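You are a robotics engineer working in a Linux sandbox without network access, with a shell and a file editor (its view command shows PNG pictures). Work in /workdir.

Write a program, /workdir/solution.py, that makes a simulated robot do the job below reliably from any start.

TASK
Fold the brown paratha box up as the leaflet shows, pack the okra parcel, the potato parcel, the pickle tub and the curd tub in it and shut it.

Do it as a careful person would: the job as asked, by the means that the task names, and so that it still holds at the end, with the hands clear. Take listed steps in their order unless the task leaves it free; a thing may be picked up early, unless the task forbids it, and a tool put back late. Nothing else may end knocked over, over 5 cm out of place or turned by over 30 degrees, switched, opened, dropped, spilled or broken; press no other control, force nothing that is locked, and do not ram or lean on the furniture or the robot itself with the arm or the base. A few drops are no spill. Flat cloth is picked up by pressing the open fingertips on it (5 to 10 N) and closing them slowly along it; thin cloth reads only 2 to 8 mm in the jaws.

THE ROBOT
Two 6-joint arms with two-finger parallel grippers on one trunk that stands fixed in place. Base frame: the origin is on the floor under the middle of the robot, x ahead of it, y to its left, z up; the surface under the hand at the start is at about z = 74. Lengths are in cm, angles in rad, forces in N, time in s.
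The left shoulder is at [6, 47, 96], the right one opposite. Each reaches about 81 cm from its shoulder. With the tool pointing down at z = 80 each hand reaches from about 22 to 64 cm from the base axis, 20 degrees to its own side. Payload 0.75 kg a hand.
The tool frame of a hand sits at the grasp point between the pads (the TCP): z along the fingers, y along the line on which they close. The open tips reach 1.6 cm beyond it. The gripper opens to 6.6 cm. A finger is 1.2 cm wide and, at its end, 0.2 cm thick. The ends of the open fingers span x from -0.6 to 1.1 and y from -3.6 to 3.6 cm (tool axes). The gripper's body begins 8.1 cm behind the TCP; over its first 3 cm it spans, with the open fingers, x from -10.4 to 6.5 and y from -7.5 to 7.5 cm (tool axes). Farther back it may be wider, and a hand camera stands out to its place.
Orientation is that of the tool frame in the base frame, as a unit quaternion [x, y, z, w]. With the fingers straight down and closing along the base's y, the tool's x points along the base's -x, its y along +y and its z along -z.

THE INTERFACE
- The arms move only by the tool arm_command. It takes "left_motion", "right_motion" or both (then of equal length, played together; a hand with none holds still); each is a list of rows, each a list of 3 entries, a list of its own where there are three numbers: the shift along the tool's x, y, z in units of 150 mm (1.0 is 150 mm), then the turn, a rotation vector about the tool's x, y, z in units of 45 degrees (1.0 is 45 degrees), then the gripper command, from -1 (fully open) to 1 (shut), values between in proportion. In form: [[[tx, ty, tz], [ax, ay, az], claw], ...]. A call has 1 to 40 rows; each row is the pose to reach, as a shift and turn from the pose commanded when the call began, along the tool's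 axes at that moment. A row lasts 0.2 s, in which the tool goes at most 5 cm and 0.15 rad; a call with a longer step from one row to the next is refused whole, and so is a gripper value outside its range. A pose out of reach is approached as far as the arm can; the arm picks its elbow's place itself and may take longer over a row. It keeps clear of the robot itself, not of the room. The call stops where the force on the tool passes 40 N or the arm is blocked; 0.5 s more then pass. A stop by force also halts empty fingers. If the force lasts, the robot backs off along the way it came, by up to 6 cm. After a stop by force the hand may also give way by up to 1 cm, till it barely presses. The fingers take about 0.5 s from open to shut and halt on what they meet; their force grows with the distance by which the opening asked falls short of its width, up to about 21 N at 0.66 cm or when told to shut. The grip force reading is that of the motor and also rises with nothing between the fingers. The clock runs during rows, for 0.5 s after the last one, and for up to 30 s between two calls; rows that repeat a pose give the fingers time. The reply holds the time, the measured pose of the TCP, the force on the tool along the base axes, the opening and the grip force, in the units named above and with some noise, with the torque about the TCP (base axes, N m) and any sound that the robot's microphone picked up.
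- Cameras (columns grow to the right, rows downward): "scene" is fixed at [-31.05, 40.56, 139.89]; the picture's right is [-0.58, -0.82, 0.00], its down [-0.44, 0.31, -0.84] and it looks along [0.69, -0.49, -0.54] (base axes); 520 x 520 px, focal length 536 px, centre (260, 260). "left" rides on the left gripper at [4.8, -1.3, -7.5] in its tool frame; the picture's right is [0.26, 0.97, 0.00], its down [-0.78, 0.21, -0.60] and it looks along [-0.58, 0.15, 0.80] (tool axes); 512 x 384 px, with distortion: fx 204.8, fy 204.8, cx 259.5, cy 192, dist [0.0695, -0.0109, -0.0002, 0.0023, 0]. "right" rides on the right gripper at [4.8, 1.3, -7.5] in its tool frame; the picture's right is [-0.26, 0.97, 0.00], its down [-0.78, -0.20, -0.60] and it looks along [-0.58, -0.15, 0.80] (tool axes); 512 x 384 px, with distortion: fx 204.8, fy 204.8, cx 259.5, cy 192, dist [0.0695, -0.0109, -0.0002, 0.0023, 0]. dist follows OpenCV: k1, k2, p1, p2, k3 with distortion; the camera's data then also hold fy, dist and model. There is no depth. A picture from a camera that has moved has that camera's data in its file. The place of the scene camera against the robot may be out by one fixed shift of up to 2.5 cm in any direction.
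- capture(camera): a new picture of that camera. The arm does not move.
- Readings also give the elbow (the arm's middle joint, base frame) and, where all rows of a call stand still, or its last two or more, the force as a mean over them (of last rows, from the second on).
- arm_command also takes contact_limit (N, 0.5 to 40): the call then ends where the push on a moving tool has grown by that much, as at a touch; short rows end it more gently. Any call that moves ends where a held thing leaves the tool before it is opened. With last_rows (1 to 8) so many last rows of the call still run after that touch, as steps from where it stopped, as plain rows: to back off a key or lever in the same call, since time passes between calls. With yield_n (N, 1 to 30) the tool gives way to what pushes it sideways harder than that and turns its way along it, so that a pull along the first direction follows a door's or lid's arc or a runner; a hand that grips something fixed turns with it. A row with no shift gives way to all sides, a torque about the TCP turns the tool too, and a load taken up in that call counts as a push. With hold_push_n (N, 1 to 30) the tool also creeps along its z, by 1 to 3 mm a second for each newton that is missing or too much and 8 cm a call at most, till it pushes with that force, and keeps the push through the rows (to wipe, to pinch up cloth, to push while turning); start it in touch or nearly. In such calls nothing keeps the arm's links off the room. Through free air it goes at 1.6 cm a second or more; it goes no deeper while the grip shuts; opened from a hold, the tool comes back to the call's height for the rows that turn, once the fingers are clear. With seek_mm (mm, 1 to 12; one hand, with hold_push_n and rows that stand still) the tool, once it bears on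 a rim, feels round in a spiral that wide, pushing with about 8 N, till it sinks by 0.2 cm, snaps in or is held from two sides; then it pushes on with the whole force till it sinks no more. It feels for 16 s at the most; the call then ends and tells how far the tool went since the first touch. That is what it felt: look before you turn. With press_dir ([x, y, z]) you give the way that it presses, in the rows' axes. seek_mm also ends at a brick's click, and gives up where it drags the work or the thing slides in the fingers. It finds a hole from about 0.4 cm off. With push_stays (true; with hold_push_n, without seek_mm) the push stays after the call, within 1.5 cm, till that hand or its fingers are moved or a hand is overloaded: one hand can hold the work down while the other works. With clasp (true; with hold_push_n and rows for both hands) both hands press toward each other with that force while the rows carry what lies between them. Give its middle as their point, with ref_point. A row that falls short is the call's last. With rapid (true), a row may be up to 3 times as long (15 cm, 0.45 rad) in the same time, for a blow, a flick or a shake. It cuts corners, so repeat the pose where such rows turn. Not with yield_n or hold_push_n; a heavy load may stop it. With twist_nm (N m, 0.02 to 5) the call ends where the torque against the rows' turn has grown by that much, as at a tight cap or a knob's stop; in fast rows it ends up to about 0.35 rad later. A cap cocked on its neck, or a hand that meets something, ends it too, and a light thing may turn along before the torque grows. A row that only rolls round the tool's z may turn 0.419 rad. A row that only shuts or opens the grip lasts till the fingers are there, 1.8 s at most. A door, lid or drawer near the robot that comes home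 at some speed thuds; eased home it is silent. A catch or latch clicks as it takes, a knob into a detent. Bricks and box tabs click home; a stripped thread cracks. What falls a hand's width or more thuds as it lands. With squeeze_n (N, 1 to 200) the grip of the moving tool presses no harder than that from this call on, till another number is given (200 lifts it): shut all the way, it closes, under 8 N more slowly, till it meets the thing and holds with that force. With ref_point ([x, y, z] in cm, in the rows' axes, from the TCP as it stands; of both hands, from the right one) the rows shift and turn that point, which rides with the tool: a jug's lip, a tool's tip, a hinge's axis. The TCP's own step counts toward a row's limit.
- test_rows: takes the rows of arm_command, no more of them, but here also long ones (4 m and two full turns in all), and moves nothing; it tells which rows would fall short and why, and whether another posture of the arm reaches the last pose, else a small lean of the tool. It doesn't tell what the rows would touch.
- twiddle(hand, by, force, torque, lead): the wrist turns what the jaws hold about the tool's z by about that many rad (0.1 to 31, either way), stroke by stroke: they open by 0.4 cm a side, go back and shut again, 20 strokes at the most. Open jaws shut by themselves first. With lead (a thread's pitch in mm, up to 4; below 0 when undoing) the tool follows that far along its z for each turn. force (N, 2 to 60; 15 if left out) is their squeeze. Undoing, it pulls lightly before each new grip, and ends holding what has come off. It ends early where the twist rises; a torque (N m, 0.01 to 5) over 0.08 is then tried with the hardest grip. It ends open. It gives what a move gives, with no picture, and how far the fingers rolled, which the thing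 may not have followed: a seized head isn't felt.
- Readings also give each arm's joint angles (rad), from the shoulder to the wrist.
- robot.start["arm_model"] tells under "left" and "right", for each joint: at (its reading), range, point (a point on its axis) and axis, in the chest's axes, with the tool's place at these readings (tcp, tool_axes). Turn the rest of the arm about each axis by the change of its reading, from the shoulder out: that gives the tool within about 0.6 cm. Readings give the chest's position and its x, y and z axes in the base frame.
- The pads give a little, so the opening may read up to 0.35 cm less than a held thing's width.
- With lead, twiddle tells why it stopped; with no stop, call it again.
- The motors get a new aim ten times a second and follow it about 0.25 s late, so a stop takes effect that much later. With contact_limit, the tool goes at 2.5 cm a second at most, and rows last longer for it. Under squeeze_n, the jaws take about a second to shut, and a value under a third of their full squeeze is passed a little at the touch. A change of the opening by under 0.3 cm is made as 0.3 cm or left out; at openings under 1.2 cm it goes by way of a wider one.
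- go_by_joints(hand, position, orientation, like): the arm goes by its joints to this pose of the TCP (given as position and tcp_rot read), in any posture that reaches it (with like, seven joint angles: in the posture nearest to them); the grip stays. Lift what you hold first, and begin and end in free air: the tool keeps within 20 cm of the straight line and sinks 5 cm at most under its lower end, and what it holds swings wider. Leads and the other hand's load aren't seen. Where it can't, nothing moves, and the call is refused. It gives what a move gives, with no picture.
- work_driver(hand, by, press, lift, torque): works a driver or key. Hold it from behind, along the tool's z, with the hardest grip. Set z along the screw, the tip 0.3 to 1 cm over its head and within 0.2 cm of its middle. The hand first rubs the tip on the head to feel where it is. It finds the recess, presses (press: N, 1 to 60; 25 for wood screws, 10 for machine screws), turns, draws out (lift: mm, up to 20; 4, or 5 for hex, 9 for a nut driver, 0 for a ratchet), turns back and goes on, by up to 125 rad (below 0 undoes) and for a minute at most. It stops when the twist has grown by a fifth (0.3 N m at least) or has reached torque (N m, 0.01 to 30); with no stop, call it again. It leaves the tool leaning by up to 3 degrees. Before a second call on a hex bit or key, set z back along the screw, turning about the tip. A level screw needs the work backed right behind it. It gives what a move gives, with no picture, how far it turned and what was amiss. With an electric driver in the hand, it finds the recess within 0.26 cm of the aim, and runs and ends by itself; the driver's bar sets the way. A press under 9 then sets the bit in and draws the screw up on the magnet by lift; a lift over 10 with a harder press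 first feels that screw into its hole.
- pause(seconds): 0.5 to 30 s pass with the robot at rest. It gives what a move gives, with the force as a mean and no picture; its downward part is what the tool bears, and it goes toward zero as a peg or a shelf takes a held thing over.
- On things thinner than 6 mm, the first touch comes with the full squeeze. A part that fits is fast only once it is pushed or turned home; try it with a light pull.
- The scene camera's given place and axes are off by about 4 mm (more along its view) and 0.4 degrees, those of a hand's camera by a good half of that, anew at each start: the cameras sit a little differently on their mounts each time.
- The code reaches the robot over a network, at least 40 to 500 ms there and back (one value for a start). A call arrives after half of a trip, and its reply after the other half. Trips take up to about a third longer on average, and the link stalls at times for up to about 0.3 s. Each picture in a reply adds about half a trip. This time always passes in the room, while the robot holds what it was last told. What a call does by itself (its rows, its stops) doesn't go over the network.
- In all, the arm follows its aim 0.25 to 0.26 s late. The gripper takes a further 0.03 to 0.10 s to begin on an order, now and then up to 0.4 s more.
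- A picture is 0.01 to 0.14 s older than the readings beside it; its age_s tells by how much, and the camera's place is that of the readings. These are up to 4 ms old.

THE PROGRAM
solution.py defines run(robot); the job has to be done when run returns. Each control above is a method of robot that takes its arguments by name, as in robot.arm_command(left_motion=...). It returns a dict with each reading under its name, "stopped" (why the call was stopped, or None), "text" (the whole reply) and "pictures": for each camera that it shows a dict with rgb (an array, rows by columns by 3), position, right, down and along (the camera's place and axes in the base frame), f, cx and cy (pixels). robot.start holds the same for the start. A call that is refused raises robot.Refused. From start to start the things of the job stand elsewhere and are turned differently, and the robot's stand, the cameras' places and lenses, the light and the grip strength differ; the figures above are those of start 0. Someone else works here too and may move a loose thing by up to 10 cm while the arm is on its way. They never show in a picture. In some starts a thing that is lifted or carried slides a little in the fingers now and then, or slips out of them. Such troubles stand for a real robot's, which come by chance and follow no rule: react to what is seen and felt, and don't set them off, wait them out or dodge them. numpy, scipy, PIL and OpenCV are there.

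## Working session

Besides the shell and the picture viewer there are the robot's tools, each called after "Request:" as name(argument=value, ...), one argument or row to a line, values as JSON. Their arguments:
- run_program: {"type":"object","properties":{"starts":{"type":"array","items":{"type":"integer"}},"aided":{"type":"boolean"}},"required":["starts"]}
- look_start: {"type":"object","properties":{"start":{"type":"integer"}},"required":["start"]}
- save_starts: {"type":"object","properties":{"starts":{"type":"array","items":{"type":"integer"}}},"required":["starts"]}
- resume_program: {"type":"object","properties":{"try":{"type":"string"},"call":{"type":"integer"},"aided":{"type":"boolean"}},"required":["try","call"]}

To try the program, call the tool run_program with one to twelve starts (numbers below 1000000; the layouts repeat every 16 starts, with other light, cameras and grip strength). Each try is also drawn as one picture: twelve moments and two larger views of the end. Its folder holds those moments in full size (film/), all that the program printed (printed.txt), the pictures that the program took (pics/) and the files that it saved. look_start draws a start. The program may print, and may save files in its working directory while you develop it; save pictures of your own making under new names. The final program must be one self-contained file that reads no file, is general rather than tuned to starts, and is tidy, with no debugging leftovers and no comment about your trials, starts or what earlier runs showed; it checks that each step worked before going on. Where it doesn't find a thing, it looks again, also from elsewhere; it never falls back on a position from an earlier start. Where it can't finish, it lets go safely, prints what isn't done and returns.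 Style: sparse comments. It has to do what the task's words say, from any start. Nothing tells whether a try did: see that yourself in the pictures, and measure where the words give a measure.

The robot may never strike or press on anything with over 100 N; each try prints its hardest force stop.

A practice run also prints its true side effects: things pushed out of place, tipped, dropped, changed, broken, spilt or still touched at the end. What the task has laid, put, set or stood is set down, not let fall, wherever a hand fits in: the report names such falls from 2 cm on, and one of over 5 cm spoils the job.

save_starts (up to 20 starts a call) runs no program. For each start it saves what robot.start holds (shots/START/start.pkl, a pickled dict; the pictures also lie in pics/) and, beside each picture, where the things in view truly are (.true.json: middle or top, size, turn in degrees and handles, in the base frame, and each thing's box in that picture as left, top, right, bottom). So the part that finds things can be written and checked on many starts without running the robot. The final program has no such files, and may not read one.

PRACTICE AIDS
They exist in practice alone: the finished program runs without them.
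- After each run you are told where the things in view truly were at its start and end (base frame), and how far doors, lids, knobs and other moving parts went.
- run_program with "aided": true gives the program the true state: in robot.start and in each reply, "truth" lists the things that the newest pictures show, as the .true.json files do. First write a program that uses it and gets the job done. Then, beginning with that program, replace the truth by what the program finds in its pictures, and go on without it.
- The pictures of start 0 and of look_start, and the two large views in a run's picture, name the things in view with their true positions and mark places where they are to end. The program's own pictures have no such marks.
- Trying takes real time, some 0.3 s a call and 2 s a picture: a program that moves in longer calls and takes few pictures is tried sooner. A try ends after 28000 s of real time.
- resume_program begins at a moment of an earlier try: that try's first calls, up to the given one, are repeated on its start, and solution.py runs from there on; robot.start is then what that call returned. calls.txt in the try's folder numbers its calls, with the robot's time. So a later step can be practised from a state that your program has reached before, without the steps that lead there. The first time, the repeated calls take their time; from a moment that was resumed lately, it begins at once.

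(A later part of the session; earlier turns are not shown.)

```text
truly, at the start (base frame, cm): brown paratha box middle [33.2, -23.1, 74.1], turned -172.0 degrees; okra parcel middle [40.9, 16.9, 75.6], turned -87.0 degrees; brown paratha box inside top [33.2, -23.3, 74.2], turned -172.0 degrees; potato parcel middle [41.4, 10.2, 75.6], turned -85.0 degrees; pickle tub middle [53.2, 18.0, 75.8], turned -86.0 degrees; curd tub middle [53.7, 10.8, 75.8], turned -86.0 degrees; brown paratha box left side middle [45.3, -21.4, 74.1], turned to 0.0 degrees (shut 90.0, open 0.0); brown paratha box left back ear middle [47.0, -33.8, 74.1], turned to 0.0 degrees (shut 90.0, open 0.0); brown paratha box left front ear middle [43.4, -8.9, 74.1], turned to -0.0 degrees (shut 90.0, open 0.0); brown paratha box back wall middle [35.0, -35.6, 74.1], turned to -0.0 degrees (shut 90.0, open 0.0); brown paratha box front wall middle [31.4, -10.7, 74.1], turned to -0.0 degrees (shut 90.0, open 0.0); brown paratha box wall top middle [31.0, -7.9, 74.1], turned to -0.0 degrees (shut 90.0, open 0.0); brown paratha box inner wall middle [30.6, -5.1, 74.1], turned to -0.0 degrees (shut 90.0, open 0.0); brown paratha box right side middle [21.1, -24.9, 74.1], turned to 0.0 degrees (shut 90.0, open 0.0); leaflet middle [69.6, -34.6, 87.3], turned -86.0 degrees; brown paratha box right back ear middle [22.9, -37.3, 74.1], turned to 0.0 degrees (shut 90.0, open 0.0)
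truly, at the end (base frame, cm): brown paratha box middle [33.1, -20.4, 74.1], turned -160.0 degrees; brown paratha box inside top [33.1, -20.5, 74.2], turned -160.0 degrees; brown paratha box right back ear middle [30.0, -31.9, 76.7], turned to 89.5 degrees (shut 90.0, open 0.0); brown paratha box back wall middle [36.5, -29.8, 76.7], turned to 87.8 degrees (shut 90.0, open 0.0); okra tiffin tier middle [42.3, 62.5, 76.4], turned -90.0 degrees; brown paratha box right lid wing middle [24.6, -23.7, 77.0], turned to 95.2 degrees (shut 90.0, open 0.0); brown paratha box right side middle [24.0, -23.7, 76.7], turned to 89.4 degrees (shut 90.0, open 0.0); brown paratha box lid middle [33.3, -20.9, 79.1], turned to 93.2 degrees (shut 90.0, open 0.0); order tray middle [45.9, 13.9, 74.6], turned -86.0 degrees; tiffin lid middle [54.6, 60.5, 75.3], turned -90.0 degrees; brown paratha box left side middle [42.1, -17.1, 76.7], turned to 89.8 degrees (shut 90.0, open 0.0)
truly, parts that move: brown paratha box left side turns from 90 (shut) to 0 (open) degrees: 0 at the start, 0 to 166.4 on the way, 89.8 at the end; brown paratha box left back ear turns from 90 (shut) to 0 (open) degrees: 0 at the start, -82 to 171.7 on the way, 89.5 at the end; brown paratha box left front ear turns from 90 (shut) to 0 (open) degrees: -0 at the start, -78.5 to 130.6 on the way, 89.6 at the end; brown paratha box back wall turns from 90 (shut) to 0 (open) degrees: -0 at the start, -1.2 to 90.5 on the way, 87.8 at the end; brown paratha box front wall turns from 90 (shut) to 0 (open) degrees: -0 at the start, -1.8 to 90.5 on the way, 89.5 at the end; brown paratha box wall top turns from 90 (shut) to 0 (open) degrees: -0 at the start, -0.1 to 87.8 on the way, 85.1 at the end; brown paratha box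 inner wall turns from 90 (shut) to 0 (open) degrees: -0 at the start, -0.1 to 154.1 on the way, 94.1 at the end; brown paratha box right side turns from 90 (shut) to 0 (open) degrees: 0 at the start, 0 to 163.9 on the way, 89.4 at the end
The box is folded, packed and shut.

start 319: the program ran to its end; ended at 1675 s after 944 calls; force stops 2, the hardest at 40 N; side effects: none; picture: runs/098_start319/film.png
truly, at the start (base frame, cm): brown paratha box middle [35.1, -20.5, 74.1], turned -175.0 degrees; okra parcel middle [49.2, 15.7, 75.6], turned 96.0 degrees; brown paratha box inside top [35.1, -20.6, 74.2], turned -175.0 degrees; potato parcel middle [48.3, 22.5, 75.6], turned 98.0 degrees; pickle tub middle [37.0, 14.0, 75.8], turned 97.0 degrees; curd tub middle [36.1, 21.1, 75.8], turned 97.0 degrees; order tray middle [44.0, 18.5, 74.6], turned 97.0 degrees; brown paratha box wall top middle [33.8, -5.1, 74.1], turned to -0.0 degrees (shut 90.0, open 0.0); brown paratha box front wall middle [34.1, -7.9, 74.1], turned to -0.0 degrees (shut 90.0, open 0.0); brown paratha box right front ear middle [21.9, -8.9, 74.1], turned to -0.0 degrees (shut 90.0, open 0.0); brown paratha box inner wall middle [33.6, -2.3, 74.1], turned to -0.0 degrees (shut 90.0, open 0.0); brown paratha box right side middle [22.9, -21.5, 74.1], turned to 0.0 degrees (shut 90.0, open 0.0); brown paratha box left front ear middle [46.2, -6.9, 74.1], turned to -0.0 degrees (shut 90.0, open 0.0); brown paratha box left side middle [47.3, -19.5, 74.1], turned to 0.0 degrees (shut 90.0, open 0.0); brown paratha box back wall middle [36.1, -33.0, 74.1], turned to -0.0 degrees (shut 90.0, open 0.0); brown paratha box right back ear middle [24.0, -33.9, 74.1],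 turned to 0.0 degrees (shut 90.0, open 0.0)
truly, at the end (base frame, cm): brown paratha box middle [34.0, -22.5, 74.1], turned -161.0 degrees; brown paratha box inside top [34.0, -22.6, 74.2], turned -161.0 degrees; brown paratha box right back ear middle [30.7, -33.9, 76.7], turned to 89.5 degrees (shut 90.0, open 0.0); brown paratha box back wall middle [37.2, -32.0, 76.7], turned to 87.7 degrees (shut 90.0, open 0.0); order tray middle [44.0, 18.5, 74.6], turned 97.0 degrees; brown paratha box right lid wing middle [25.5, -25.6, 77.2], turned to 96.1 degrees (shut 90.0, open 0.0); brown paratha box right side middle [24.9, -25.6, 76.7], turned to 89.2 degrees (shut 90.0, open 0.0); brown paratha box lid middle [34.2, -23.0, 79.3], turned to 92.5 degrees (shut 90.0, open 0.0); brown paratha box left lid wing middle [42.6, -19.8, 77.2], turned to 97.1 degrees (shut 90.0, open 0.0); brown paratha box left side middle [43.1, -19.4, 76.7], turned to 90.7 degrees (shut 90.0, open 0.0)
truly, parts that move: brown paratha box wall top turns from 90 (shut) to 0 (open) degrees: -0 at the start, -0.4 to 90.4 on the way, 88.8 at the end; brown paratha box front wall turns from 90 (shut) to 0 (open) degrees: -0 at the start, -3.5 to 90.5 on the way, 89.5 at the end; brown paratha box right front ear turns from 90 (shut) to 0 (open) degrees: -0 at the start, -75 to 132.1 on the way, 89.6 at the end; brown paratha box inner wall turns from 90 (shut) to 0 (open) degrees: -0 at the start, -0.1 to 150.7 on the way, 90.4 at the end; brown paratha box right side turns from 90 (shut) to 0 (open) degrees: 0 at the start, 0 to 164 on the way, 89.2 at the end; brown paratha box left front ear turns from 90 (shut) to 0 (open) degrees: -0 at the start, -69.5 to 131.5 on the way, 89.6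 at the end; brown paratha box left side turns from 90 (shut) to 0 (open) degrees: 0 at the start, 0 to 161.9 on the way, 90.7 at the end; brown paratha box back wall turns from 90 (shut) to 0 (open) degrees: -0 at the start, -1.6 to 90.5 on the way, 87.7 at the end
The box is folded, packed and shut.

start 320: the program ran to its end; ended at 1442 s after 978 calls; force stops 1, the hardest at 40 N; side effects: none; picture: runs/098_start320/film.png
truly, at the start (base frame, cm): brown paratha box middle [30.2, -18.8, 74.1], turned 143.0 degrees; okra parcel middle [43.9, 25.2, 75.6], turned -124.0 degrees; brown paratha box inside top [30.2, -18.9, 74.2], turned 143.0 degrees; potato parcel middle [40.2, 19.5, 75.6], turned -122.0 degrees; pickle tub middle [54.4, 18.8, 75.8], turned -123.0 degrees; curd tub middle [50.5, 12.7, 75.8], turned -123.0 degrees; brown paratha box front wall middle [37.8, -8.8, 74.1], turned to -0.0 degrees (shut 90.0, open 0.0); brown paratha box wall top middle [39.5, -6.5, 74.1], turned to -0.0 degrees (shut 90.0, open 0.0); brown paratha box inner wall middle [41.1, -4.3, 74.1], turned to -0.0 degrees (shut 90.0, open 0.0); brown paratha box right front ear middle [28.1, -1.4, 74.1], turned to -0.0 degrees (shut 90.0, open 0.0); brown paratha box right side middle [20.4, -11.5, 74.1], turned to 0.0 degrees (shut 90.0, open 0.0); brown paratha box left front ear middle [47.6, -16.0, 74.1], turned to -0.0 degrees (shut 90.0, open 0.0); brown paratha box left side middle [40.0, -26.2, 74.1], turned to -0.0 degrees (shut 90.0, open 0.0); order tray middle [46.1, 19.8, 74.6], turned -123.0 degrees; brown paratha box back wall middle [22.7, -28.9, 74.1], turned to -0.0 degrees (shut 90.0, open 0.0); brown paratha box left back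 ear middle [32.5, -36.1, 74.1], turned to 0.0 degrees (shut 90.0, open 0.0)
truly, at the end (base frame, cm): brown paratha box inside top [33.1, -21.3, 74.2], turned -161.0 degrees; brown paratha box right back ear middle [29.8, -32.6, 76.7], turned to 89.5 degrees (shut 90.0, open 0.0); brown paratha box back wall middle [36.4, -30.7, 76.7], turned to 87.7 degrees (shut 90.0, open 0.0); order tray middle [46.1, 19.8, 74.6], turned -123.0 degrees; brown paratha box right lid wing middle [24.6, -24.3, 77.1], turned to 94.8 degrees (shut 90.0, open 0.0); brown paratha box right side middle [24.0, -24.3, 76.7], turned to 89.6 degrees (shut 90.0, open 0.0); brown paratha box lid middle [33.3, -21.7, 79.2], turned to 92.8 degrees (shut 90.0, open 0.0); okra tiffin tier middle [37.3, 72.5, 76.4], turned -90.0 degrees; brown paratha box left side middle [42.2, -18.0, 76.7], turned to 90.2 degrees (shut 90.0, open 0.0)
truly, parts that move: brown paratha box front wall turns from 90 (shut) to 0 (open) degrees: -0 at the start, -2.5 to 90.5 on the way, 89.5 at the end; brown paratha box wall top turns from 90 (shut) to 0 (open) degrees: -0 at the start, -0.4 to 88.1 on the way, 85.7 at the end; brown paratha box inner wall turns from 90 (shut) to 0 (open) degrees: -0 at the start, -0.1 to 151.3 on the way, 93.5 at the end; brown paratha box right front ear turns from 90 (shut) to 0 (open) degrees: -0 at the start, -77.2 to 123.9 on the way, 89.6 at the end; brown paratha box right side turns from 90 (shut) to 0 (open) degrees: 0 at the start, 0 to 164.9 on the way, 89.6 at the end; brown paratha box left front ear turns from 90 (shut) to 0 (open) degrees: -0 at the start, -74.1 to 129.3 on the way, 89.6 at the end; brown paratha box left side turns from 90 (shut) to 0 (open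) degrees: -0 at the start, -0 to 163.2 on the way, 90.2 at the end; brown paratha box back wall turns from 90 (shut) to 0 (open) degrees: -0 at the start, -1.6 to 90.5 on the way, 87.7 at the end
The box is folded, packed and shut.

start 321: the program ran to its end; ended at 1630 s after 832 calls; force stops 1, the hardest at 44 N; side effects: none; picture: runs/098_start321/film.png
truly, at the start (base frame, cm): brown paratha box middle [32.5, -30.1, 74.1], turned -174.0 degrees; okra parcel middle [46.1, 9.1, 75.6], turned 133.0 degrees; brown paratha box inside top [32.5, -30.2, 74.2], turned -174.0 degrees; potato parcel middle [41.4, 14.1, 75.6], turned 135.0 degrees; pickle tub middle [37.4, 0.5, 75.8], turned 134.0 degrees; curd tub middle [32.4, 5.7, 75.8], turned 134.0 degrees; order tray middle [40.3, 8.3, 74.6], turned 134.0 degrees; brown paratha box left side middle [44.7, -28.9, 74.1], turned to 0.0 degrees (shut 90.0, open 0.0); brown paratha box front wall middle [31.2, -17.6, 74.1], turned to -0.0 degrees (shut 90.0, open 0.0); brown paratha box inner wall middle [30.6, -12.0, 74.1], turned to -0.0 degrees (shut 90.0, open 0.0); brown paratha box wall top middle [30.9, -14.8, 74.1], turned to -0.0 degrees (shut 90.0, open 0.0); brown paratha box left front ear middle [43.3, -16.3, 74.1], turned to -0.0 degrees (shut 90.0, open 0.0); brown paratha box right side middle [20.4, -31.4, 74.1], turned to 0.0 degrees (shut 90.0, open 0.0); brown paratha box back wall middle [33.8, -42.6, 74.1], turned to -0.0 degrees (shut 90.0, open 0.0); brown paratha box left back ear middle [45.9, -41.3, 74.1], turned to 0.0 degrees (shut 90.0, open 0.0); brown paratha box right front ear middle [19.1, -18.8, 74.1], turned to -0.0 degrees (shut 90.0, open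 0.0)
truly, at the end (base frame, cm): brown paratha box middle [33.2, -21.0, 74.1], turned -161.0 degrees; brown paratha box inside top [33.2, -21.1, 74.2], turned -161.0 degrees; brown paratha box right back ear middle [29.9, -32.4, 76.7], turned to 89.6 degrees (shut 90.0, open 0.0); brown paratha box back wall middle [36.5, -30.5, 76.7], turned to 87.8 degrees (shut 90.0, open 0.0); brown paratha box right lid wing middle [24.8, -24.1, 77.0], turned to 98.0 degrees (shut 90.0, open 0.0); brown paratha box right side middle [24.1, -24.1, 76.7], turned to 89.4 degrees (shut 90.0, open 0.0); brown paratha box lid middle [33.4, -21.5, 79.1], turned to 93.3 degrees (shut 90.0, open 0.0); order tray middle [40.3, 8.3, 74.6], turned 134.0 degrees; leaflet middle [65.2, -33.4, 87.3], turned -88.0 degrees; brown paratha box left side middle [42.3, -17.8, 76.7], turned to 89.7 degrees (shut 90.0, open 0.0)
truly, parts that move: brown paratha box left side turns from 90 (shut) to 0 (open) degrees: 0 at the start, 0 to 165 on the way, 89.7 at the end; brown paratha box front wall turns from 90 (shut) to 0 (open) degrees: -0 at the start, -1.4 to 90.5 on the way, 89.5 at the end; brown paratha box inner wall turns from 90 (shut) to 0 (open) degrees: -0 at the start, -0.1 to 148.3 on the way, 93.8 at the end; brown paratha box wall top turns from 90 (shut) to 0 (open) degrees: -0 at the start, -0.5 to 88 on the way, 85.4 at the end; brown paratha box left front ear turns from 90 (shut) to 0 (open) degrees: -0 at the start, -77.1 to 129.2 on the way, 89.6 at the end; brown paratha box right side turns from 90 (shut) to 0 (open) degrees: 0 at the start, 0 to 164.6 on the way, 89.4 at the end; brown paratha box back wall turns from 90 (shut) to 0 (open) degrees: -0 at the start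, -1.2 to 90.5 on the way, 87.8 at the end; brown paratha box left back ear turns from 90 (shut) to 0 (open) degrees: 0 at the start, -82 to 172 on the way, 89.5 at the end
The box is folded, packed and shut.

start 322: the program ran to its end; ended at 1616 s after 803 calls; force stops 0; side effects: none; picture: runs/098_start322/film.png
truly, at the start (base frame, cm): brown paratha box middle [34.7, -37.1, 74.1], turned -177.0 degrees; okra parcel middle [44.2, 1.4, 75.6], turned 99.0 degrees; brown paratha box inside top [34.7, -37.2, 74.2], turned -177.0 degrees; potato parcel middle [43.0, 8.1, 75.6], turned 101.0 degrees; pickle tub middle [32.1, -1.0, 75.8], turned 100.0 degrees; curd tub middle [30.8, 6.1, 75.8], turned 100.0 degrees; order tray middle [38.9, 3.9, 74.6], turned 100.0 degrees; brown paratha box left side middle [46.9, -36.5, 74.1], turned to 0.0 degrees (shut 90.0, open 0.0); brown paratha box front wall middle [34.0, -24.6, 74.1], turned to -0.0 degrees (shut 90.0, open 0.0); leaflet middle [64.8, -30.0, 87.3], turned -89.0 degrees; brown paratha box left front ear middle [46.2, -23.8, 74.1], turned to -0.0 degrees (shut 90.0, open 0.0); brown paratha box wall top middle [33.9, -21.7, 74.1], turned to -0.0 degrees (shut 90.0, open 0.0); brown paratha box back wall middle [35.4, -49.7, 74.1], turned to -0.0 degrees (shut 90.0, open 0.0); brown paratha box inner wall middle [33.7, -18.9, 74.1], turned to -0.0 degrees (shut 90.0, open 0.0); brown paratha box left back ear middle [47.6, -48.9, 74.1], turned to 0.0 degrees (shut 90.0, open 0.0); brown paratha box right side middle [22.5, -37.8, 74.1], turned to 0.0 degrees (shut 90.0, open 0.0)
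truly, at the end (base frame, cm): brown paratha box middle [34.5, -25.9, 74.1], turned -161.0 degrees; brown paratha box inside top [34.5, -26.0, 74.2], turned -161.0 degrees; brown paratha box right back ear middle [31.2, -37.3, 76.7], turned to 89.5 degrees (shut 90.0, open 0.0); brown paratha box back wall middle [37.8, -35.4, 76.7], turned to 87.7 degrees (shut 90.0, open 0.0); brown paratha box right lid wing middle [26.1, -29.0, 77.2], turned to 97.4 degrees (shut 90.0, open 0.0); brown paratha box right side middle [25.4, -29.0, 76.7], turned to 89.3 degrees (shut 90.0, open 0.0); brown paratha box lid middle [34.7, -26.4, 79.2], turned to 92.6 degrees (shut 90.0, open 0.0); tiffin lid middle [49.6, 55.5, 75.3], turned -90.0 degrees; brown paratha box left side middle [43.6, -22.8, 76.7], turned to 89.4 degrees (shut 90.0, open 0.0); brown paratha box wall top middle [31.3, -16.7, 79.3], turned to 85.4 degrees (shut 90.0, open 0.0); brown paratha box lid flap middle [31.5, -17.3, 77.0], turned to 87.3 degrees (shut 90.0, open 0.0); brown paratha box front wall middle [31.3, -16.5, 76.7], turned to 89.5 degrees (shut 90.0, open 0.0)
truly, parts that move: brown paratha box left side turns from 90 (shut) to 0 (open) degrees: 0 at the start, 0 to 165.7 on the way, 89.4 at the end; brown paratha box front wall turns from 90 (shut) to 0 (open) degrees: -0 at the start, -1.6 to 90.5 on the way, 89.5 at the end; brown paratha box left front ear turns from 90 (shut) to 0 (open) degrees: -0 at the start, -78.9 to 136.2 on the way, 89.6 at the end; brown paratha box wall top turns from 90 (shut) to 0 (open) degrees: -0 at the start, -0.1 to 88.1 on the way, 85.4 at the end; brown paratha box back wall turns from 90 (shut) to 0 (open) degrees: -0 at the start, -1 to 87.7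 on the way, 87.7 at the end; brown paratha box inner wall turns from 90 (shut) to 0 (open) degrees: -0 at the start, -0.1 to 154.5 on the way, 93.8 at the end; brown paratha box left back ear turns from 90 (shut) to 0 (open) degrees: 0 at the start, -81.9 to 172 on the way, 89.5 at the end; brown paratha box right side turns from 90 (shut) to 0 (open) degrees: 0 at the start, 0 to 165.2 on the way, 89.3 at the end
The box is folded, packed and shut.

start 323: the program ran to its end; ended at 1366 s after 874 calls; force stops 0; side effects: none; picture: runs/098_start323/film.png
truly, at the start (base frame, cm): brown paratha box middle [36.3, -29.7, 74.1], turned -166.0 degrees; okra parcel middle [37.1, 1.5, 75.6], turned 24.0 degrees; brown paratha box inside top [36.4, -29.8, 74.2], turned -166.0 degrees; potato parcel middle [43.2, 4.3, 75.6], turned 26.0 degrees; pickle tub middle [31.7, 12.6, 75.8], turned 25.0 degrees; curd tub middle [38.3, 15.6, 75.8], turned 25.0 degrees; brown paratha box back wall middle [39.3, -41.9, 74.1], turned to -0.0 degrees (shut 90.0, open 0.0); brown paratha box left back ear middle [51.1, -39.0, 74.1], turned to 0.0 degrees (shut 90.0, open 0.0); brown paratha box left side middle [48.2, -26.8, 74.1], turned to 0.0 degrees (shut 90.0, open 0.0); leaflet middle [65.5, -32.9, 87.3], turned -85.0 degrees; brown paratha box right back ear middle [27.4, -44.7, 74.1], turned to 0.0 degrees (shut 90.0, open 0.0); brown paratha box lid middle [42.1, -53.7, 74.1], turned to 0.0 degrees (shut 90.0, open 0.0); brown paratha box right side middle [24.5, -32.5, 74.1], turned to 0.0 degrees (shut 90.0, open 0.0); brown paratha box left lid wing middle [53.3, -51.5, 74.1], turned to 0.0 degrees (shut 90.0, open 0.0); brown paratha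 box front wall middle [33.4, -17.4, 74.1], turned to -0.0 degrees (shut 90.0, open 0.0); brown paratha box left front ear middle [45.2, -14.5, 74.1], turned to -0.0 degrees (shut 90.0, open 0.0)
truly, at the end (base frame, cm): brown paratha box inside top [33.7, -24.6, 74.2], turned -160.0 degrees; brown paratha box right back ear middle [30.5, -36.0, 76.7], turned to 89.6 degrees (shut 90.0, open 0.0); brown paratha box back wall middle [37.1, -34.0, 76.7], turned to 87.8 degrees (shut 90.0, open 0.0); brown paratha box right lid wing middle [25.2, -27.7, 77.1], turned to 96.8 degrees (shut 90.0, open 0.0); brown paratha box lid middle [33.8, -25.0, 79.2], turned to 92.8 degrees (shut 90.0, open 0.0); brown paratha box right side middle [24.6, -27.8, 76.7], turned to 89.3 degrees (shut 90.0, open 0.0); okra tiffin tier middle [37.3, 62.5, 76.4], turned -90.0 degrees; tiffin lid middle [49.6, 60.5, 75.3], turned -90.0 degrees; brown paratha box left side middle [42.7, -21.2, 76.7], turned to 89.3 degrees (shut 90.0, open 0.0); order tray middle [38.1, 8.0, 74.6], turned 24.0 degrees; brown paratha box wall top middle [30.3, -15.3, 79.3], turned to 85.3 degrees (shut 90.0, open 0.0); brown paratha box lid flap middle [30.5, -15.9, 76.9], turned to 87.1 degrees (shut 90.0, open 0.0); leaflet middle [65.5, -32.9, 87.3], turned -85.0 degrees; brown paratha box inner wall middle [30.4, -15.6, 76.8], turned to 93.9 degrees (shut 90.0, open 0.0); brown paratha box front wall middle [30.3, -15.1, 76.7], turned to 89.5 degrees (shut 90.0, open 0.0); tiffin handle middle [59.6, 58.5, 76.4], turned -90.0 degrees
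truly, parts that move: brown paratha box back wall turns from 90 (shut) to 0 (open) degrees: -0 at the start, -1.2 to 87.8 on the way, 87.8 at the end; brown paratha box left back ear turns from 90 (shut) to 0 (open) degrees: 0 at the start, -81 to 172 on the way, 89.6 at the end; brown paratha box left side turns from 90 (shut) to 0 (open) degrees: 0 at the start, 0 to 163.9 on the way, 89.3 at the end; brown paratha box right back ear turns from 90 (shut) to 0 (open) degrees: 0 at the start, -72.5 to 172 on the way, 89.6 at the end; brown paratha box lid turns from 90 (shut) to 0 (open) degrees: 0 at the start, -0.2 to 92.8 on the way, 92.8 at the end; brown paratha box right side turns from 90 (shut) to 0 (open) degrees: 0 at the start, 0 to 161.8 on the way, 89.3 at the end; brown paratha box left lid wing turns from 90 (shut) to 0 (open) degrees: 0 at the start, 0 to 166.2 on the way, 93.7 at the end; brown paratha box front wall turns from 90 (shut) to 0 (open) degrees: -0 at the start, -3.2 to 90.5 on the way, 89.5 at the end
The box is folded, packed and shut.
```

```bash
cd /workdir; cat /tmp/smoke98.txt | grep -c "shut "; grep -c Traceback /tmp/smoke98.txt; cat src/tail_pics.py; cat src/items.py; python3 src/tail_pics.py 098_start315 16; ls runs/098_start315/pics | tail -40; tail -40 runs/098_start315/calls.txt; ls -t v | head -3
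```

```text
15
0
import sys, glob, os
from PIL import Image, ImageDraw
d, n = sys.argv[1], int(sys.argv[2])
skip = int(sys.argv[3]) if len(sys.argv) > 3 else 0
fs = sorted(glob.glob("/workdir/runs/" + d + "/pics/*.png"), key=lambda f: int(os.path.basename(f).split("_")[0]))
fs = fs[len(fs) - n - skip:len(fs) - skip]
W, H = 512, 384
sheet = Image.new("RGB", (W * 4, H * ((len(fs) + 3) // 4)))
for i, f in enumerate(fs):
    im = Image.open(f).resize((W, H))
    ImageDraw.Draw(im).text((4, 4), os.path.basename(f), fill=(255, 255, 0))
    sheet.paste(im, (W * (i % 4), H * (i // 4)))
sheet.save("/workdir/v/" + (os.environ.get("OUT") or "m") + ".png")


class Top:
    """A picture cast onto a level plane, in square cells."""

    def __init__(self, view, middle, half, cell):
        self.cell = cell
        self.points = np.mgrid[-half:half:cell, -half:half:cell, 0:1].transpose(1, 2, 3, 0)[:, :, 0] + middle
        pixels = view.project(self.points)
        self.light, self.red, self.yellow = (view.sample(image, pixels) for image in view.colours)
        rays = self.points - view.p
        self.seen = view.sample(view.open, pixels) * (np.hypot(rays[..., 0], rays[..., 1]) < -1.4 * rays[..., 2])
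        self.grey = self.tinted(-0.17, -0.24, 0.16) * np.clip(4 * (self.light + 0.1), 0, 1)

    def tinted(self, red, yellow, within):
        return self.seen * np.clip(2 - 1.5 * np.hypot(self.red - red, self.yellow - yellow) / within, 0, 1)

    def stencil(self, heading):
        """Distances from the middle along and across a heading."""
        x, y = np.mgrid[-int(3 / self.cell):int(3 / self.cell) + 1, -int(3 / self.cell):int(3 / self.cell) + 1] * self.cell
        return np.abs(x * math.cos(heading) + y * math.sin(heading)), np.abs(y * math.cos(heading) - x * math.sin(heading))

    def within(self, margin):
        return np.clip(0.5 + margin / self.cell, 0, 1)

    def mean(self, image, weights):
        return cv2.filter2D(np.float32(image), -1, np.float32(weights / weights.sum()), borderType=cv2.BORDER_CONSTANT)


class Item:
    """A thing to pack. Its place is x, y, the height of its foot and the heading of the label on its top."""

    def __init__(self, name, slot):
        self.name, self.slot, self.place, self.score = name, slot, None, 0

    def outline(self, places, *margins):
        """Points that cover the thing at each of these places."""
        grid = np.mgrid[-1:2, -1:1.1:0.5, 0:1].reshape(3, -1).T * vec(*np.add(self.HALF, self.RADIUS) + margins, 0)
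        return places[:, None, :3] + grid @ rot_z(-places[:, 3])

    def apart(self, points):
        """How far points lie outside the thing, as seen from above."""
        local = np.abs((points[..., :2] - self.place[:2]) @ rot_z(self.place[3])[:2, :2]) - self.HALF
        return np.linalg.norm(np.maximum(local, 0), axis=-1) + np.minimum(local.max(-1), 0) - self.RADIUS

    def match(self, view, middle, half, cell, headings):
        top = Top(view, middle, half, cell)
        features = self.features(top)
        scores = np.array([self.likeness(top, *features, *top.stencil(heading)) for heading in headings])
        k, i, j = np.unravel_index(scores.argmax(), scores.shape)
        return scores[k, i, j], top.points[i, j], headings[k]

    def spot(self, view, near, reach):
        """The score and the place of the best match round a place whose height the thing has."""
        _, middle, heading = self.match(view, near[:3] + self.HEIGHT * UP, reach + 3, 0.25, np.radians(np.arange(0, 180, 15)))
        score, middle, heading = self.match(view, middle, 3.5, 0.1, heading + np.radians(np.arange(-10, 11, 2)))
        return score, vec(*middle[:2], near[2], heading)


class Parcel(Item):
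    HALF, RADIUS, WIDTH, HEIGHT, TURNS = (2.2, 6.25), 0, 4.4, 2.4, np.radians([0, 180])

    def __init__(self, name, slot, tint):
        super().__init__(name, slot)
        self.tint = tint

    def features(self, top):
        return top.tinted(*self.tint, 0.45), top.grey

    @staticmethod
    def likeness(top, label, foil, u, v):
        inside = top.within(np.minimum(1.6 - u, 1.12 - v))
        rim = top.within(np.minimum(1.95 - u, 1.6 - v)) - inside
        return (top.mean(label, inside) - top.mean(label, rim)) * np.minimum(2 * top.mean(foil, (u < 1.6) * (v > 1.6) * (v < 2.5)), 1)


class Tub(Item):
    HALF, RADIUS, WIDTH, HEIGHT, TURNS = (0, 0), 2.5, 5.0, 2.8, np.radians(np.arange(0, 360, 30))


class Pickle(Tub):
    @staticmethod
    def features(top):
        return [top.seen * np.clip(3 * (top.red - top.yellow - 0.3), 0, 1), top.seen]

    @staticmethod
    def likeness(top, red, seen, u, v):
        label = top.within(np.minimum(1.9 - u, 0.65 - v))
        return top.mean(red, top.within(2.45 - np.hypot(u, v)) - label) * top.mean(seen - red, label)


class Curd(Tub):
    def features(self, top):
        paper = cv2.morphologyEx(top.light, cv2.MORPH_CLOSE, np.ones((2 * int(0.5 / top.cell) + 1,) * 2))
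        white = top.tinted(-0.17, -0.24, 0.16) * np.clip(5 * (paper - 0.2), 0, 1)
        ink = np.clip((paper - top.light - 0.03) / 0.12, 0, 1)
        gx, gy = np.gradient(top.light, top.cell)
        outline = np.zeros_like(ink)
        for x, y in map(polar, range(0, 360, 15)):
            step = cv2.dilate(np.float32(np.clip(np.abs(x * gx + y * gy) / (np.hypot(gx, gy) + 0.03), 0, 1) ** 4), np.ones((2, 2)))
            outline += np.roll(step, np.round(-self.RADIUS / top.cell * vec(x, y)).astype(int), (0, 1)) / 24
        return white * ink, white * (1 - ink), np.minimum(outline / 0.5, 1)

    @staticmethod
    def likeness(top, ink, white, outline, u, v):
        text = top.within(np.minimum(1.85 - u, 0.6 - v))
        lid = top.within(2.4 - np.hypot(u, v)) - text
        return 1.3 * top.mean(ink, text) * top.mean(white, lid) ** 2 * outline


def order():
    return [Parcel("okra parcel", (0, -5.8, 90), (-0.82, 0.34)), Parcel("potato parcel", (0, 0.05, 90), (0.44, 0.5)),
            Pickle("pickle tub", (3.7, 5.5, 0)), Curd("curd tub", (-3.7, 5.5, 0))]
753_left.json
753_left.png
755_left.json
755_left.png
767_left.json
767_left.png
770_right.json
770_right.png
782_right.json
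782_right.png
785_left.json
785_left.png
800_left.json
800_left.png
803_right.json
803_right.png
817_right.json
817_right.png
821_left.json
821_left.png
836_left.json
836_left.png
839_right.json
839_right.png
856_right.json
856_right.png
859_left.json
859_left.png
861_left.json
861_left.png
863_left.json
863_left.png
865_left.json
865_left.png
869_right.json
869_right.png
872_left.json
872_left.png
875_right.json
875_right.png
772 1452.7 s arm_command
773 1453.0 s capture
774 1457.3 s arm_command
775 1462.8 s arm_command
776 1463.2 s capture
777 1464.8 s arm_command
778 1466.3 s arm_command
779 1469.3 s arm_command
780 1470.8 s arm_command
781 1472.4 s arm_command
782 1473.5 s arm_command
783 1474.5 s arm_command
784 1477.1 s arm_command
785 1478.2 s arm_command
786 1479.5 s arm_command
787 1480.6 s arm_command
788 1481.7 s arm_command
789 1482.8 s arm_command
790 1484.5 s arm_command
791 1486.2 s arm_command
792 1487.7 s arm_command
793 1488.1 s capture
794 1492.5 s arm_command
795 1494.6 s arm_command
796 1494.9 s capture
797 1497.1 s arm_command
798 1497.5 s capture
799 1501.1 s arm_command
800 1501.5 s capture
801 1504.3 s arm_command
802 1504.7 s capture
803 1507.4 s arm_command
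804 1509.5 s arm_command
805 1509.9 s capture
806 1512.3 s arm_command
807 1514.6 s arm_command
808 1515.0 s capture
809 1517.7 s arm_command
810 1519.8 s arm_command
811 1520.1 s capture
m.png
m093.png
c307.pkl
```

```bash
cd /workdir; cat src/eyes.py; sed -n 1,140p src/see.py
```

```text
class Eyes:
    """Keeps track of the box with the hand cameras, and learns from the flat blank where the hands truly are."""

    SPREAD = np.repeat([0.08, 0.08, 0.01, 0.7, 0.005, 0.3], 3)

    def __init__(self, rig):
        self.rig, self.card = rig, Card()
        self.tints = {hand: np.zeros((100, 100)) for hand in HANDS}

    def view(self, hand):
        view, (p, R) = View(self.rig.look(hand), self.rig.arms[hand], self.tints[hand]), self.rig.pose(partner(hand))
        view.overlook(p + Room.HAND @ R.T)
        return view

    @staticmethod
    def facing(p, target, roll):
        """The orientation at p that has the target in the clear part of the picture."""
        return axes(target - p, rot_z(math.radians(roll))[:, 1]) @ rot_y(0.2)

    def find_blank(self):
        views = [self.view(hand) for hand in HANDS[::-1]]
        self.card.state[:2] = 38, -20
        self.card.state = self.card.search(views, self.card.state, 70, 35)

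    def stations(self, hand, count, variant):
        """Poses from which to look at the blank, as unlike each other as may be, in a short tour."""
        rig, target = self.rig, self.card.at(0, -4 if hand == "right" else 6)
        options = []
        for x, y, z, roll in itertools.product((27, 34, 41), range(-21, 43, 7), (91, 101), range(-90, 91, 45)):
            p = vec(x, target[1] + y, z)
            R = self.facing(p, target, roll)
            q = rig.arms[hand].joints_for(p, R)[0]
            if rig.arms[hand].slack(p, R) > 0.5 and abs(q[3]) < 1.4 and R[2, 2] < -0.62:
                options.append((p, R, q * (2, 2, 2, 1, 1, 0.6)))
        if len(options) < count:
            raise Trouble("the %s hand cannot get a good look at the blank" % hand)
        joints = np.array([q for _, _, q in options])
        chosen = [np.linalg.norm(joints - joints.mean(0), axis=1).argsort()[4 * variant]]
        while len(chosen) < count:
            chosen.append(np.linalg.norm(joints[:, None] - joints[chosen], axis=2).min(1).argmax())
        tour = [chosen.pop(0)]
        while chosen:
            tour.append(chosen.pop(np.linalg.norm(joints[chosen] - joints[tour[-1]], axis=1).argmin()))
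        return [options[k][:2] for k in tour]

    def sighting(self, view):
        """The blank's edge points in a picture whose camera may be off by some degrees."""
        card = self.card
        spread = np.r_[3, 3, 2, 0.1, 0.1, 0.1, np.zeros(len(card.hinges))]
        fits = [card.refine([view], state, spread, (24, 18, 12, 8, 5, 3, 2, 2))
                for state in (card.state, card.search([view], card.state, 30, 13))]
        state, points, share = max(fits, key=lambda fit: card.score(view, fit[0]))
        return (view, *points) if share > 0.7 and len(points[0]) > 80 else None

    def adjust(self, sightings):
        """Fits the arms' errors and the blank's place to the sightings; tells if they agree."""
        card, arms = self.card, list(self.rig.arms.values())
        spread = np.r_[self.SPREAD, self.SPREAD, 20, 20, 1]

        def state(x):
            return card.state + x[36:] @ np.eye(len(card.state))[[0, 1, 5]]

        def misfit(x):
            points, parts = card.placed(card.edge_panel, card.edge, state(x)), [x / spread]
            for view, which, goal, normals in sightings:
                view.place(x[:36].reshape(2, 18)[arms.index(view.arm)])
                parts.append(((view.project(points[which]) - goal) * normals).sum(1) * 10 / math.sqrt(len(which)))
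            return parts

        fit = least_squares(lambda x: np.concatenate(misfit(x)), np.r_[arms[0].error, arms[1].error, 0, 0, 0],
                            x_scale=np.minimum(spread, 1), max_nfev=15, ftol=1e-4)
        misfits = [np.linalg.norm(part) for part in misfit(fit.x)]
        agree = misfits[0] < 7.5 and max(misfits) < 12
        if agree:
            arms[0].error, arms[1].error, card.state = fit.x[:18], fit.x[18:36], state(fit.x)
        return agree

    def calibrate(self):
        """Has each hand look at the blank from all round; begins anew if the blank was moved meanwhile."""
        rig = self.rig
        for attempt in range(3):
            for arm in rig.arms.values():
                arm.error = np.zeros(18)
            self.find_blank()
            sightings, views = [], []
            for hand in HANDS[::-1]:
                rig.park(partner(hand))
                seen = 0
                for p, R in self.stations(hand, 9, attempt):
                    rig.fly(hand, p, R)
                    views.append(self.view(hand))
                    sighting = self.sighting(views[-1])
                    views[-1].slim()
                    if sighting and self.adjust(sightings + [sighting]):
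                        sightings.append(sighting)
                        seen += 1
                if seen < 7:
                    break
            else:
                for view in views:
                    view.place()
                return views
        raise Trouble("the hand cameras did not see the blank well enough")


def box_panels():
    """name: (parent, point on the hinge, direction in which it lies flat, outline), in the axes of the box floor."""
    def both(*half):
        return list(half) + [(-x, y) for x, y in half[::-1]]

    panels = {
        "floor": (None, (0, 0), (0, 0), both((9.6, -9.95), (9.6, 9.95))),
        "front wall": ("floor", (0, 9.95), (0, 1), both((9.55, 9.95), (9.55, 15.15))),
        "wall top": ("front wall", (0, 15.15), (0, 1), both((9.24, 15.15), (9.24, 15.6))),
        "inner wall": ("wall top", (0, 15.6), (0, 1), both((9.24, 15.6), (9.24, 20.69))),
        "back wall": ("floor", (0, -9.95), (0, -1), both((9.55, -15.23), (9.55, -9.95))),
        "lid": ("back wall", (0, -15.23), (0, -1), both((9.24, -34.45), (9.24, -15.23))),
        "lid flap": ("lid", (0, -34.45), (0, -1), both((7.7, -38.94), (9.0, -34.45))),
    }
    for s, side in ((1, "left"), (-1, "right")):
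        def mirrored(*points):
            return [(s * x, y) for x, y in points][::s]

        panels[side + " side"] = ("floor", (9.6 * s, 0), (s, 0), mirrored((9.6, -9.7), (14.79, -9.7), (14.79, 9.7), (9.6, 9.7)))
        panels[side + " front ear"] = (side + " side", (0, 9.7), (0, 1),
                                       mirrored((9.8, 9.7), (14.79, 9.7), (14.79, 13.5), (13.67, 15.71), (9.8, 15.71)))
        panels[side + " back ear"] = (side + " side", (0, -9.7), (0, -1),
                                      mirrored((9.8, -15.45), (13.67, -15.45), (14.79, -13.5), (14.79, -9.7), (9.8, -9.7)))
        panels[side + " lid wing"] = ("lid", (9.24 * s, 0), (s, 0), mirrored(
            (9.24, -34.04), (13.76, -32.22), (13.76, -20.6), (12.16, -17.66), (10.56, -16.04), (9.24, -15.65)))
    return panels


class Card:
    """The box as hinged panels. Its state is x, y, lift, two tilts and the heading, then each hinge's angle."""

    PANELS = box_panels()
    NAMES = list(PANELS)

    def __init__(self):
        self.state, self.locked = np.zeros(5 + len(self.NAMES)), []
        self.hinges = [(self.NAMES.index(parent), vec(*point, 0), np.cross(vec(*out, 0), UP))
                       for parent, point, out, _ in self.PANELS.values() if parent]
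        self.outlines = [np.array([(x, y, 0.0) for x, y in panel[3]]) for panel in self.PANELS.values()]
        self.bounds = np.zeros((len(self.NAMES), 6, 3))
        edges, faces = [], []
        for k, corners in enumerate(self.outlines):
            for j, (a, b) in enumerate(zip(corners, np.roll(corners, -1, 0))):
                along, length = unit(b - a), np.linalg.norm(b - a)
                self.bounds[k, j] = along[1], -along[0], along[0] * a[1] - along[1] * a[0]
                hinged = [i for i, (parent, point, axis) in enumerate(self.hinges, 1) if k in (i, parent)
                          and np.linalg.norm(np.cross(a - point, axis)) + np.linalg.norm(np.cross(b - point, axis)) < 0.05]
                if hinged in ([], [k]):
                    edges += [(k, bool(hinged), *(a + s * along), *along) for s in np.arange(0.3, length - 0.2, 0.5)]
            grid = np.mgrid[-15:15:1.0, -39:21:1.0, 1:2].reshape(3, -1).T + (0.5, 0.3, 0)
            faces += [(k, x, y, 0) for x, y, _ in grid[(grid @ self.bounds[k, :len(corners)].T < -0.4).all(1)]]
        edges += [(0, 0, s * x, 9.51, 0, 1, 0, 0) for s in (1, -1) for x in np.arange(4, 7, 0.5)]
        edges, faces = np.array(edges), np.array(faces)
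        tabs = (edges[:, 3] > 20.68) & (np.abs(np.abs(edges[:, 2]) - 5.35) < 1.75)
        edges[tabs, 3] += 0.2
        self.edge_panel, self.creased, self.edge, self.tangent = edges[:, 0].astype(int), edges[:, 1] > 0, edges[:, 2:5], edges[:, 5:]
        self.face_panel, self.face = faces[:, 0].astype(int), faces[:, 1:]

    def index(self, name):
        return 5 + self.NAMES.index(name)

    def __getitem__(self, name):
        return math.degrees(self.state[self.index(name)])

    def __setitem__(self, name, angle):
        self.state[self.index(name)] = math.radians(angle)

    @property
    def centre(self):
        return vec(*self.state[:2], TABLE)

    @property
    def heading(self):
        return wrap(self.state[5])

    def at(self, x, y, z=0.0):
        return self.centre + self.towards(x, y, z)

    def towards(self, x, y, z=0.0):
        return rot_z(self.heading) @ vec(x, y, z)

    @property
    def place(self):
        return vec(*self.state[:2], self.heading)

    def posed(self, place=None, angles=()):
        """A copy of the box at another place (x, y, heading) or with other angles."""
        other = copy.copy(self)
        other.state = self.state.copy()
        other.state[[0, 1, 5]] = self.place if place is None else place
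        for name in angles:
            other[name] = angles[name]
        return other

    def rim(self):
        return self.placed(self.edge_panel[::4], self.edge[::4])

    def frames(self, state=None):
        state = self.state if state is None else state
        R, t = [rot((state[3], state[4], 0)) @ rot_z(state[5])], [state[:3] + (0, 0, TABLE + 0.1)]
        for (parent, point, axis), angle in zip(self.hinges, state[6:]):
            R.append(R[parent] @ rot(axis * angle))
            t.append(t[parent] + (R[parent] - R[-1]) @ point)
        return np.array(R), np.array(t)

    def placed(self, panel, points, state=None):
        R, t = self.frames(state)
        return np.einsum("...ij,...j->...i", R[panel], points) + t[panel]

    def hidden(self, points, eye, state):
        R, t = self.frames(state)
        a, b = np.einsum("kij,ki->kj", R, eye - t)[:, None], (points - t[:, None]) @ R
        hit = a + (b - a) * (a[..., 2:] / (a[..., 2:] - b[..., 2:] + 1e-12))
        hit[..., 2] = 1
        inside = (hit @ self.bounds.transpose(0, 2, 1) <= 1e-9).all(2)
        return (inside & (a[..., 2] * b[..., 2] < 0) & (np.abs(b[..., 2]) > 0.12)).any(0)

    def outline_in(self, view, state, least=0.5):
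        """The edge points in view, with those of creases bent by `least`: which they are, their pixels and normals,
        and the pixels that each stands for."""
        points = self.placed(self.edge_panel, self.edge, state)
        pixels = view.project(points)
        along = view.project(self.placed(self.edge_panel, self.edge + 0.5 * self.tangent, state)) - pixels
        length = np.linalg.norm(along, axis=1) + 1e-9
        seen = (view.sample(view.clear, pixels) > 0.5) & (points[:, 0] > TRUNK + 0.5)
        seen &= ~(self.creased & (np.abs(state[5 + self.edge_panel]) < least))
        seen[seen] = ~self.hidden(points[seen], view.p, state)
        return np.flatnonzero(seen), pixels[seen], along[seen, ::-1] * (1, -1) / length[seen, None], length[seen]

    def score(self, view, state):
        """How well a state explains the picture: edges where it has them, and card where its faces are."""
        which, pixels, normals, length = self.outline_in(view, state, 0.17)
        edge = view.edge_profile(pixels, normals, vec(-1.2, 0, 1.2)).max(1)
        edge = edge ** 2 / (edge ** 2 + 0.04 ** 2)
        bent = np.where(self.creased[which], np.clip(3 * np.abs(state[5 + self.edge_panel[which]]) - 0.5, 0, 1), 1)
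        crowd = np.zeros(np.add(view.clear.shape, 2) // 2, np.float32)
        np.add.at(crowd, tuple(np.round(pixels[:, ::-1].T / 2).astype(int)), length * bent)
        length = length / np.maximum(view.sample(cv2.GaussianBlur(crowd, (7, 7), 1.2), pixels / 2) / np.maximum(length, 6) / 0.11, 1)
```

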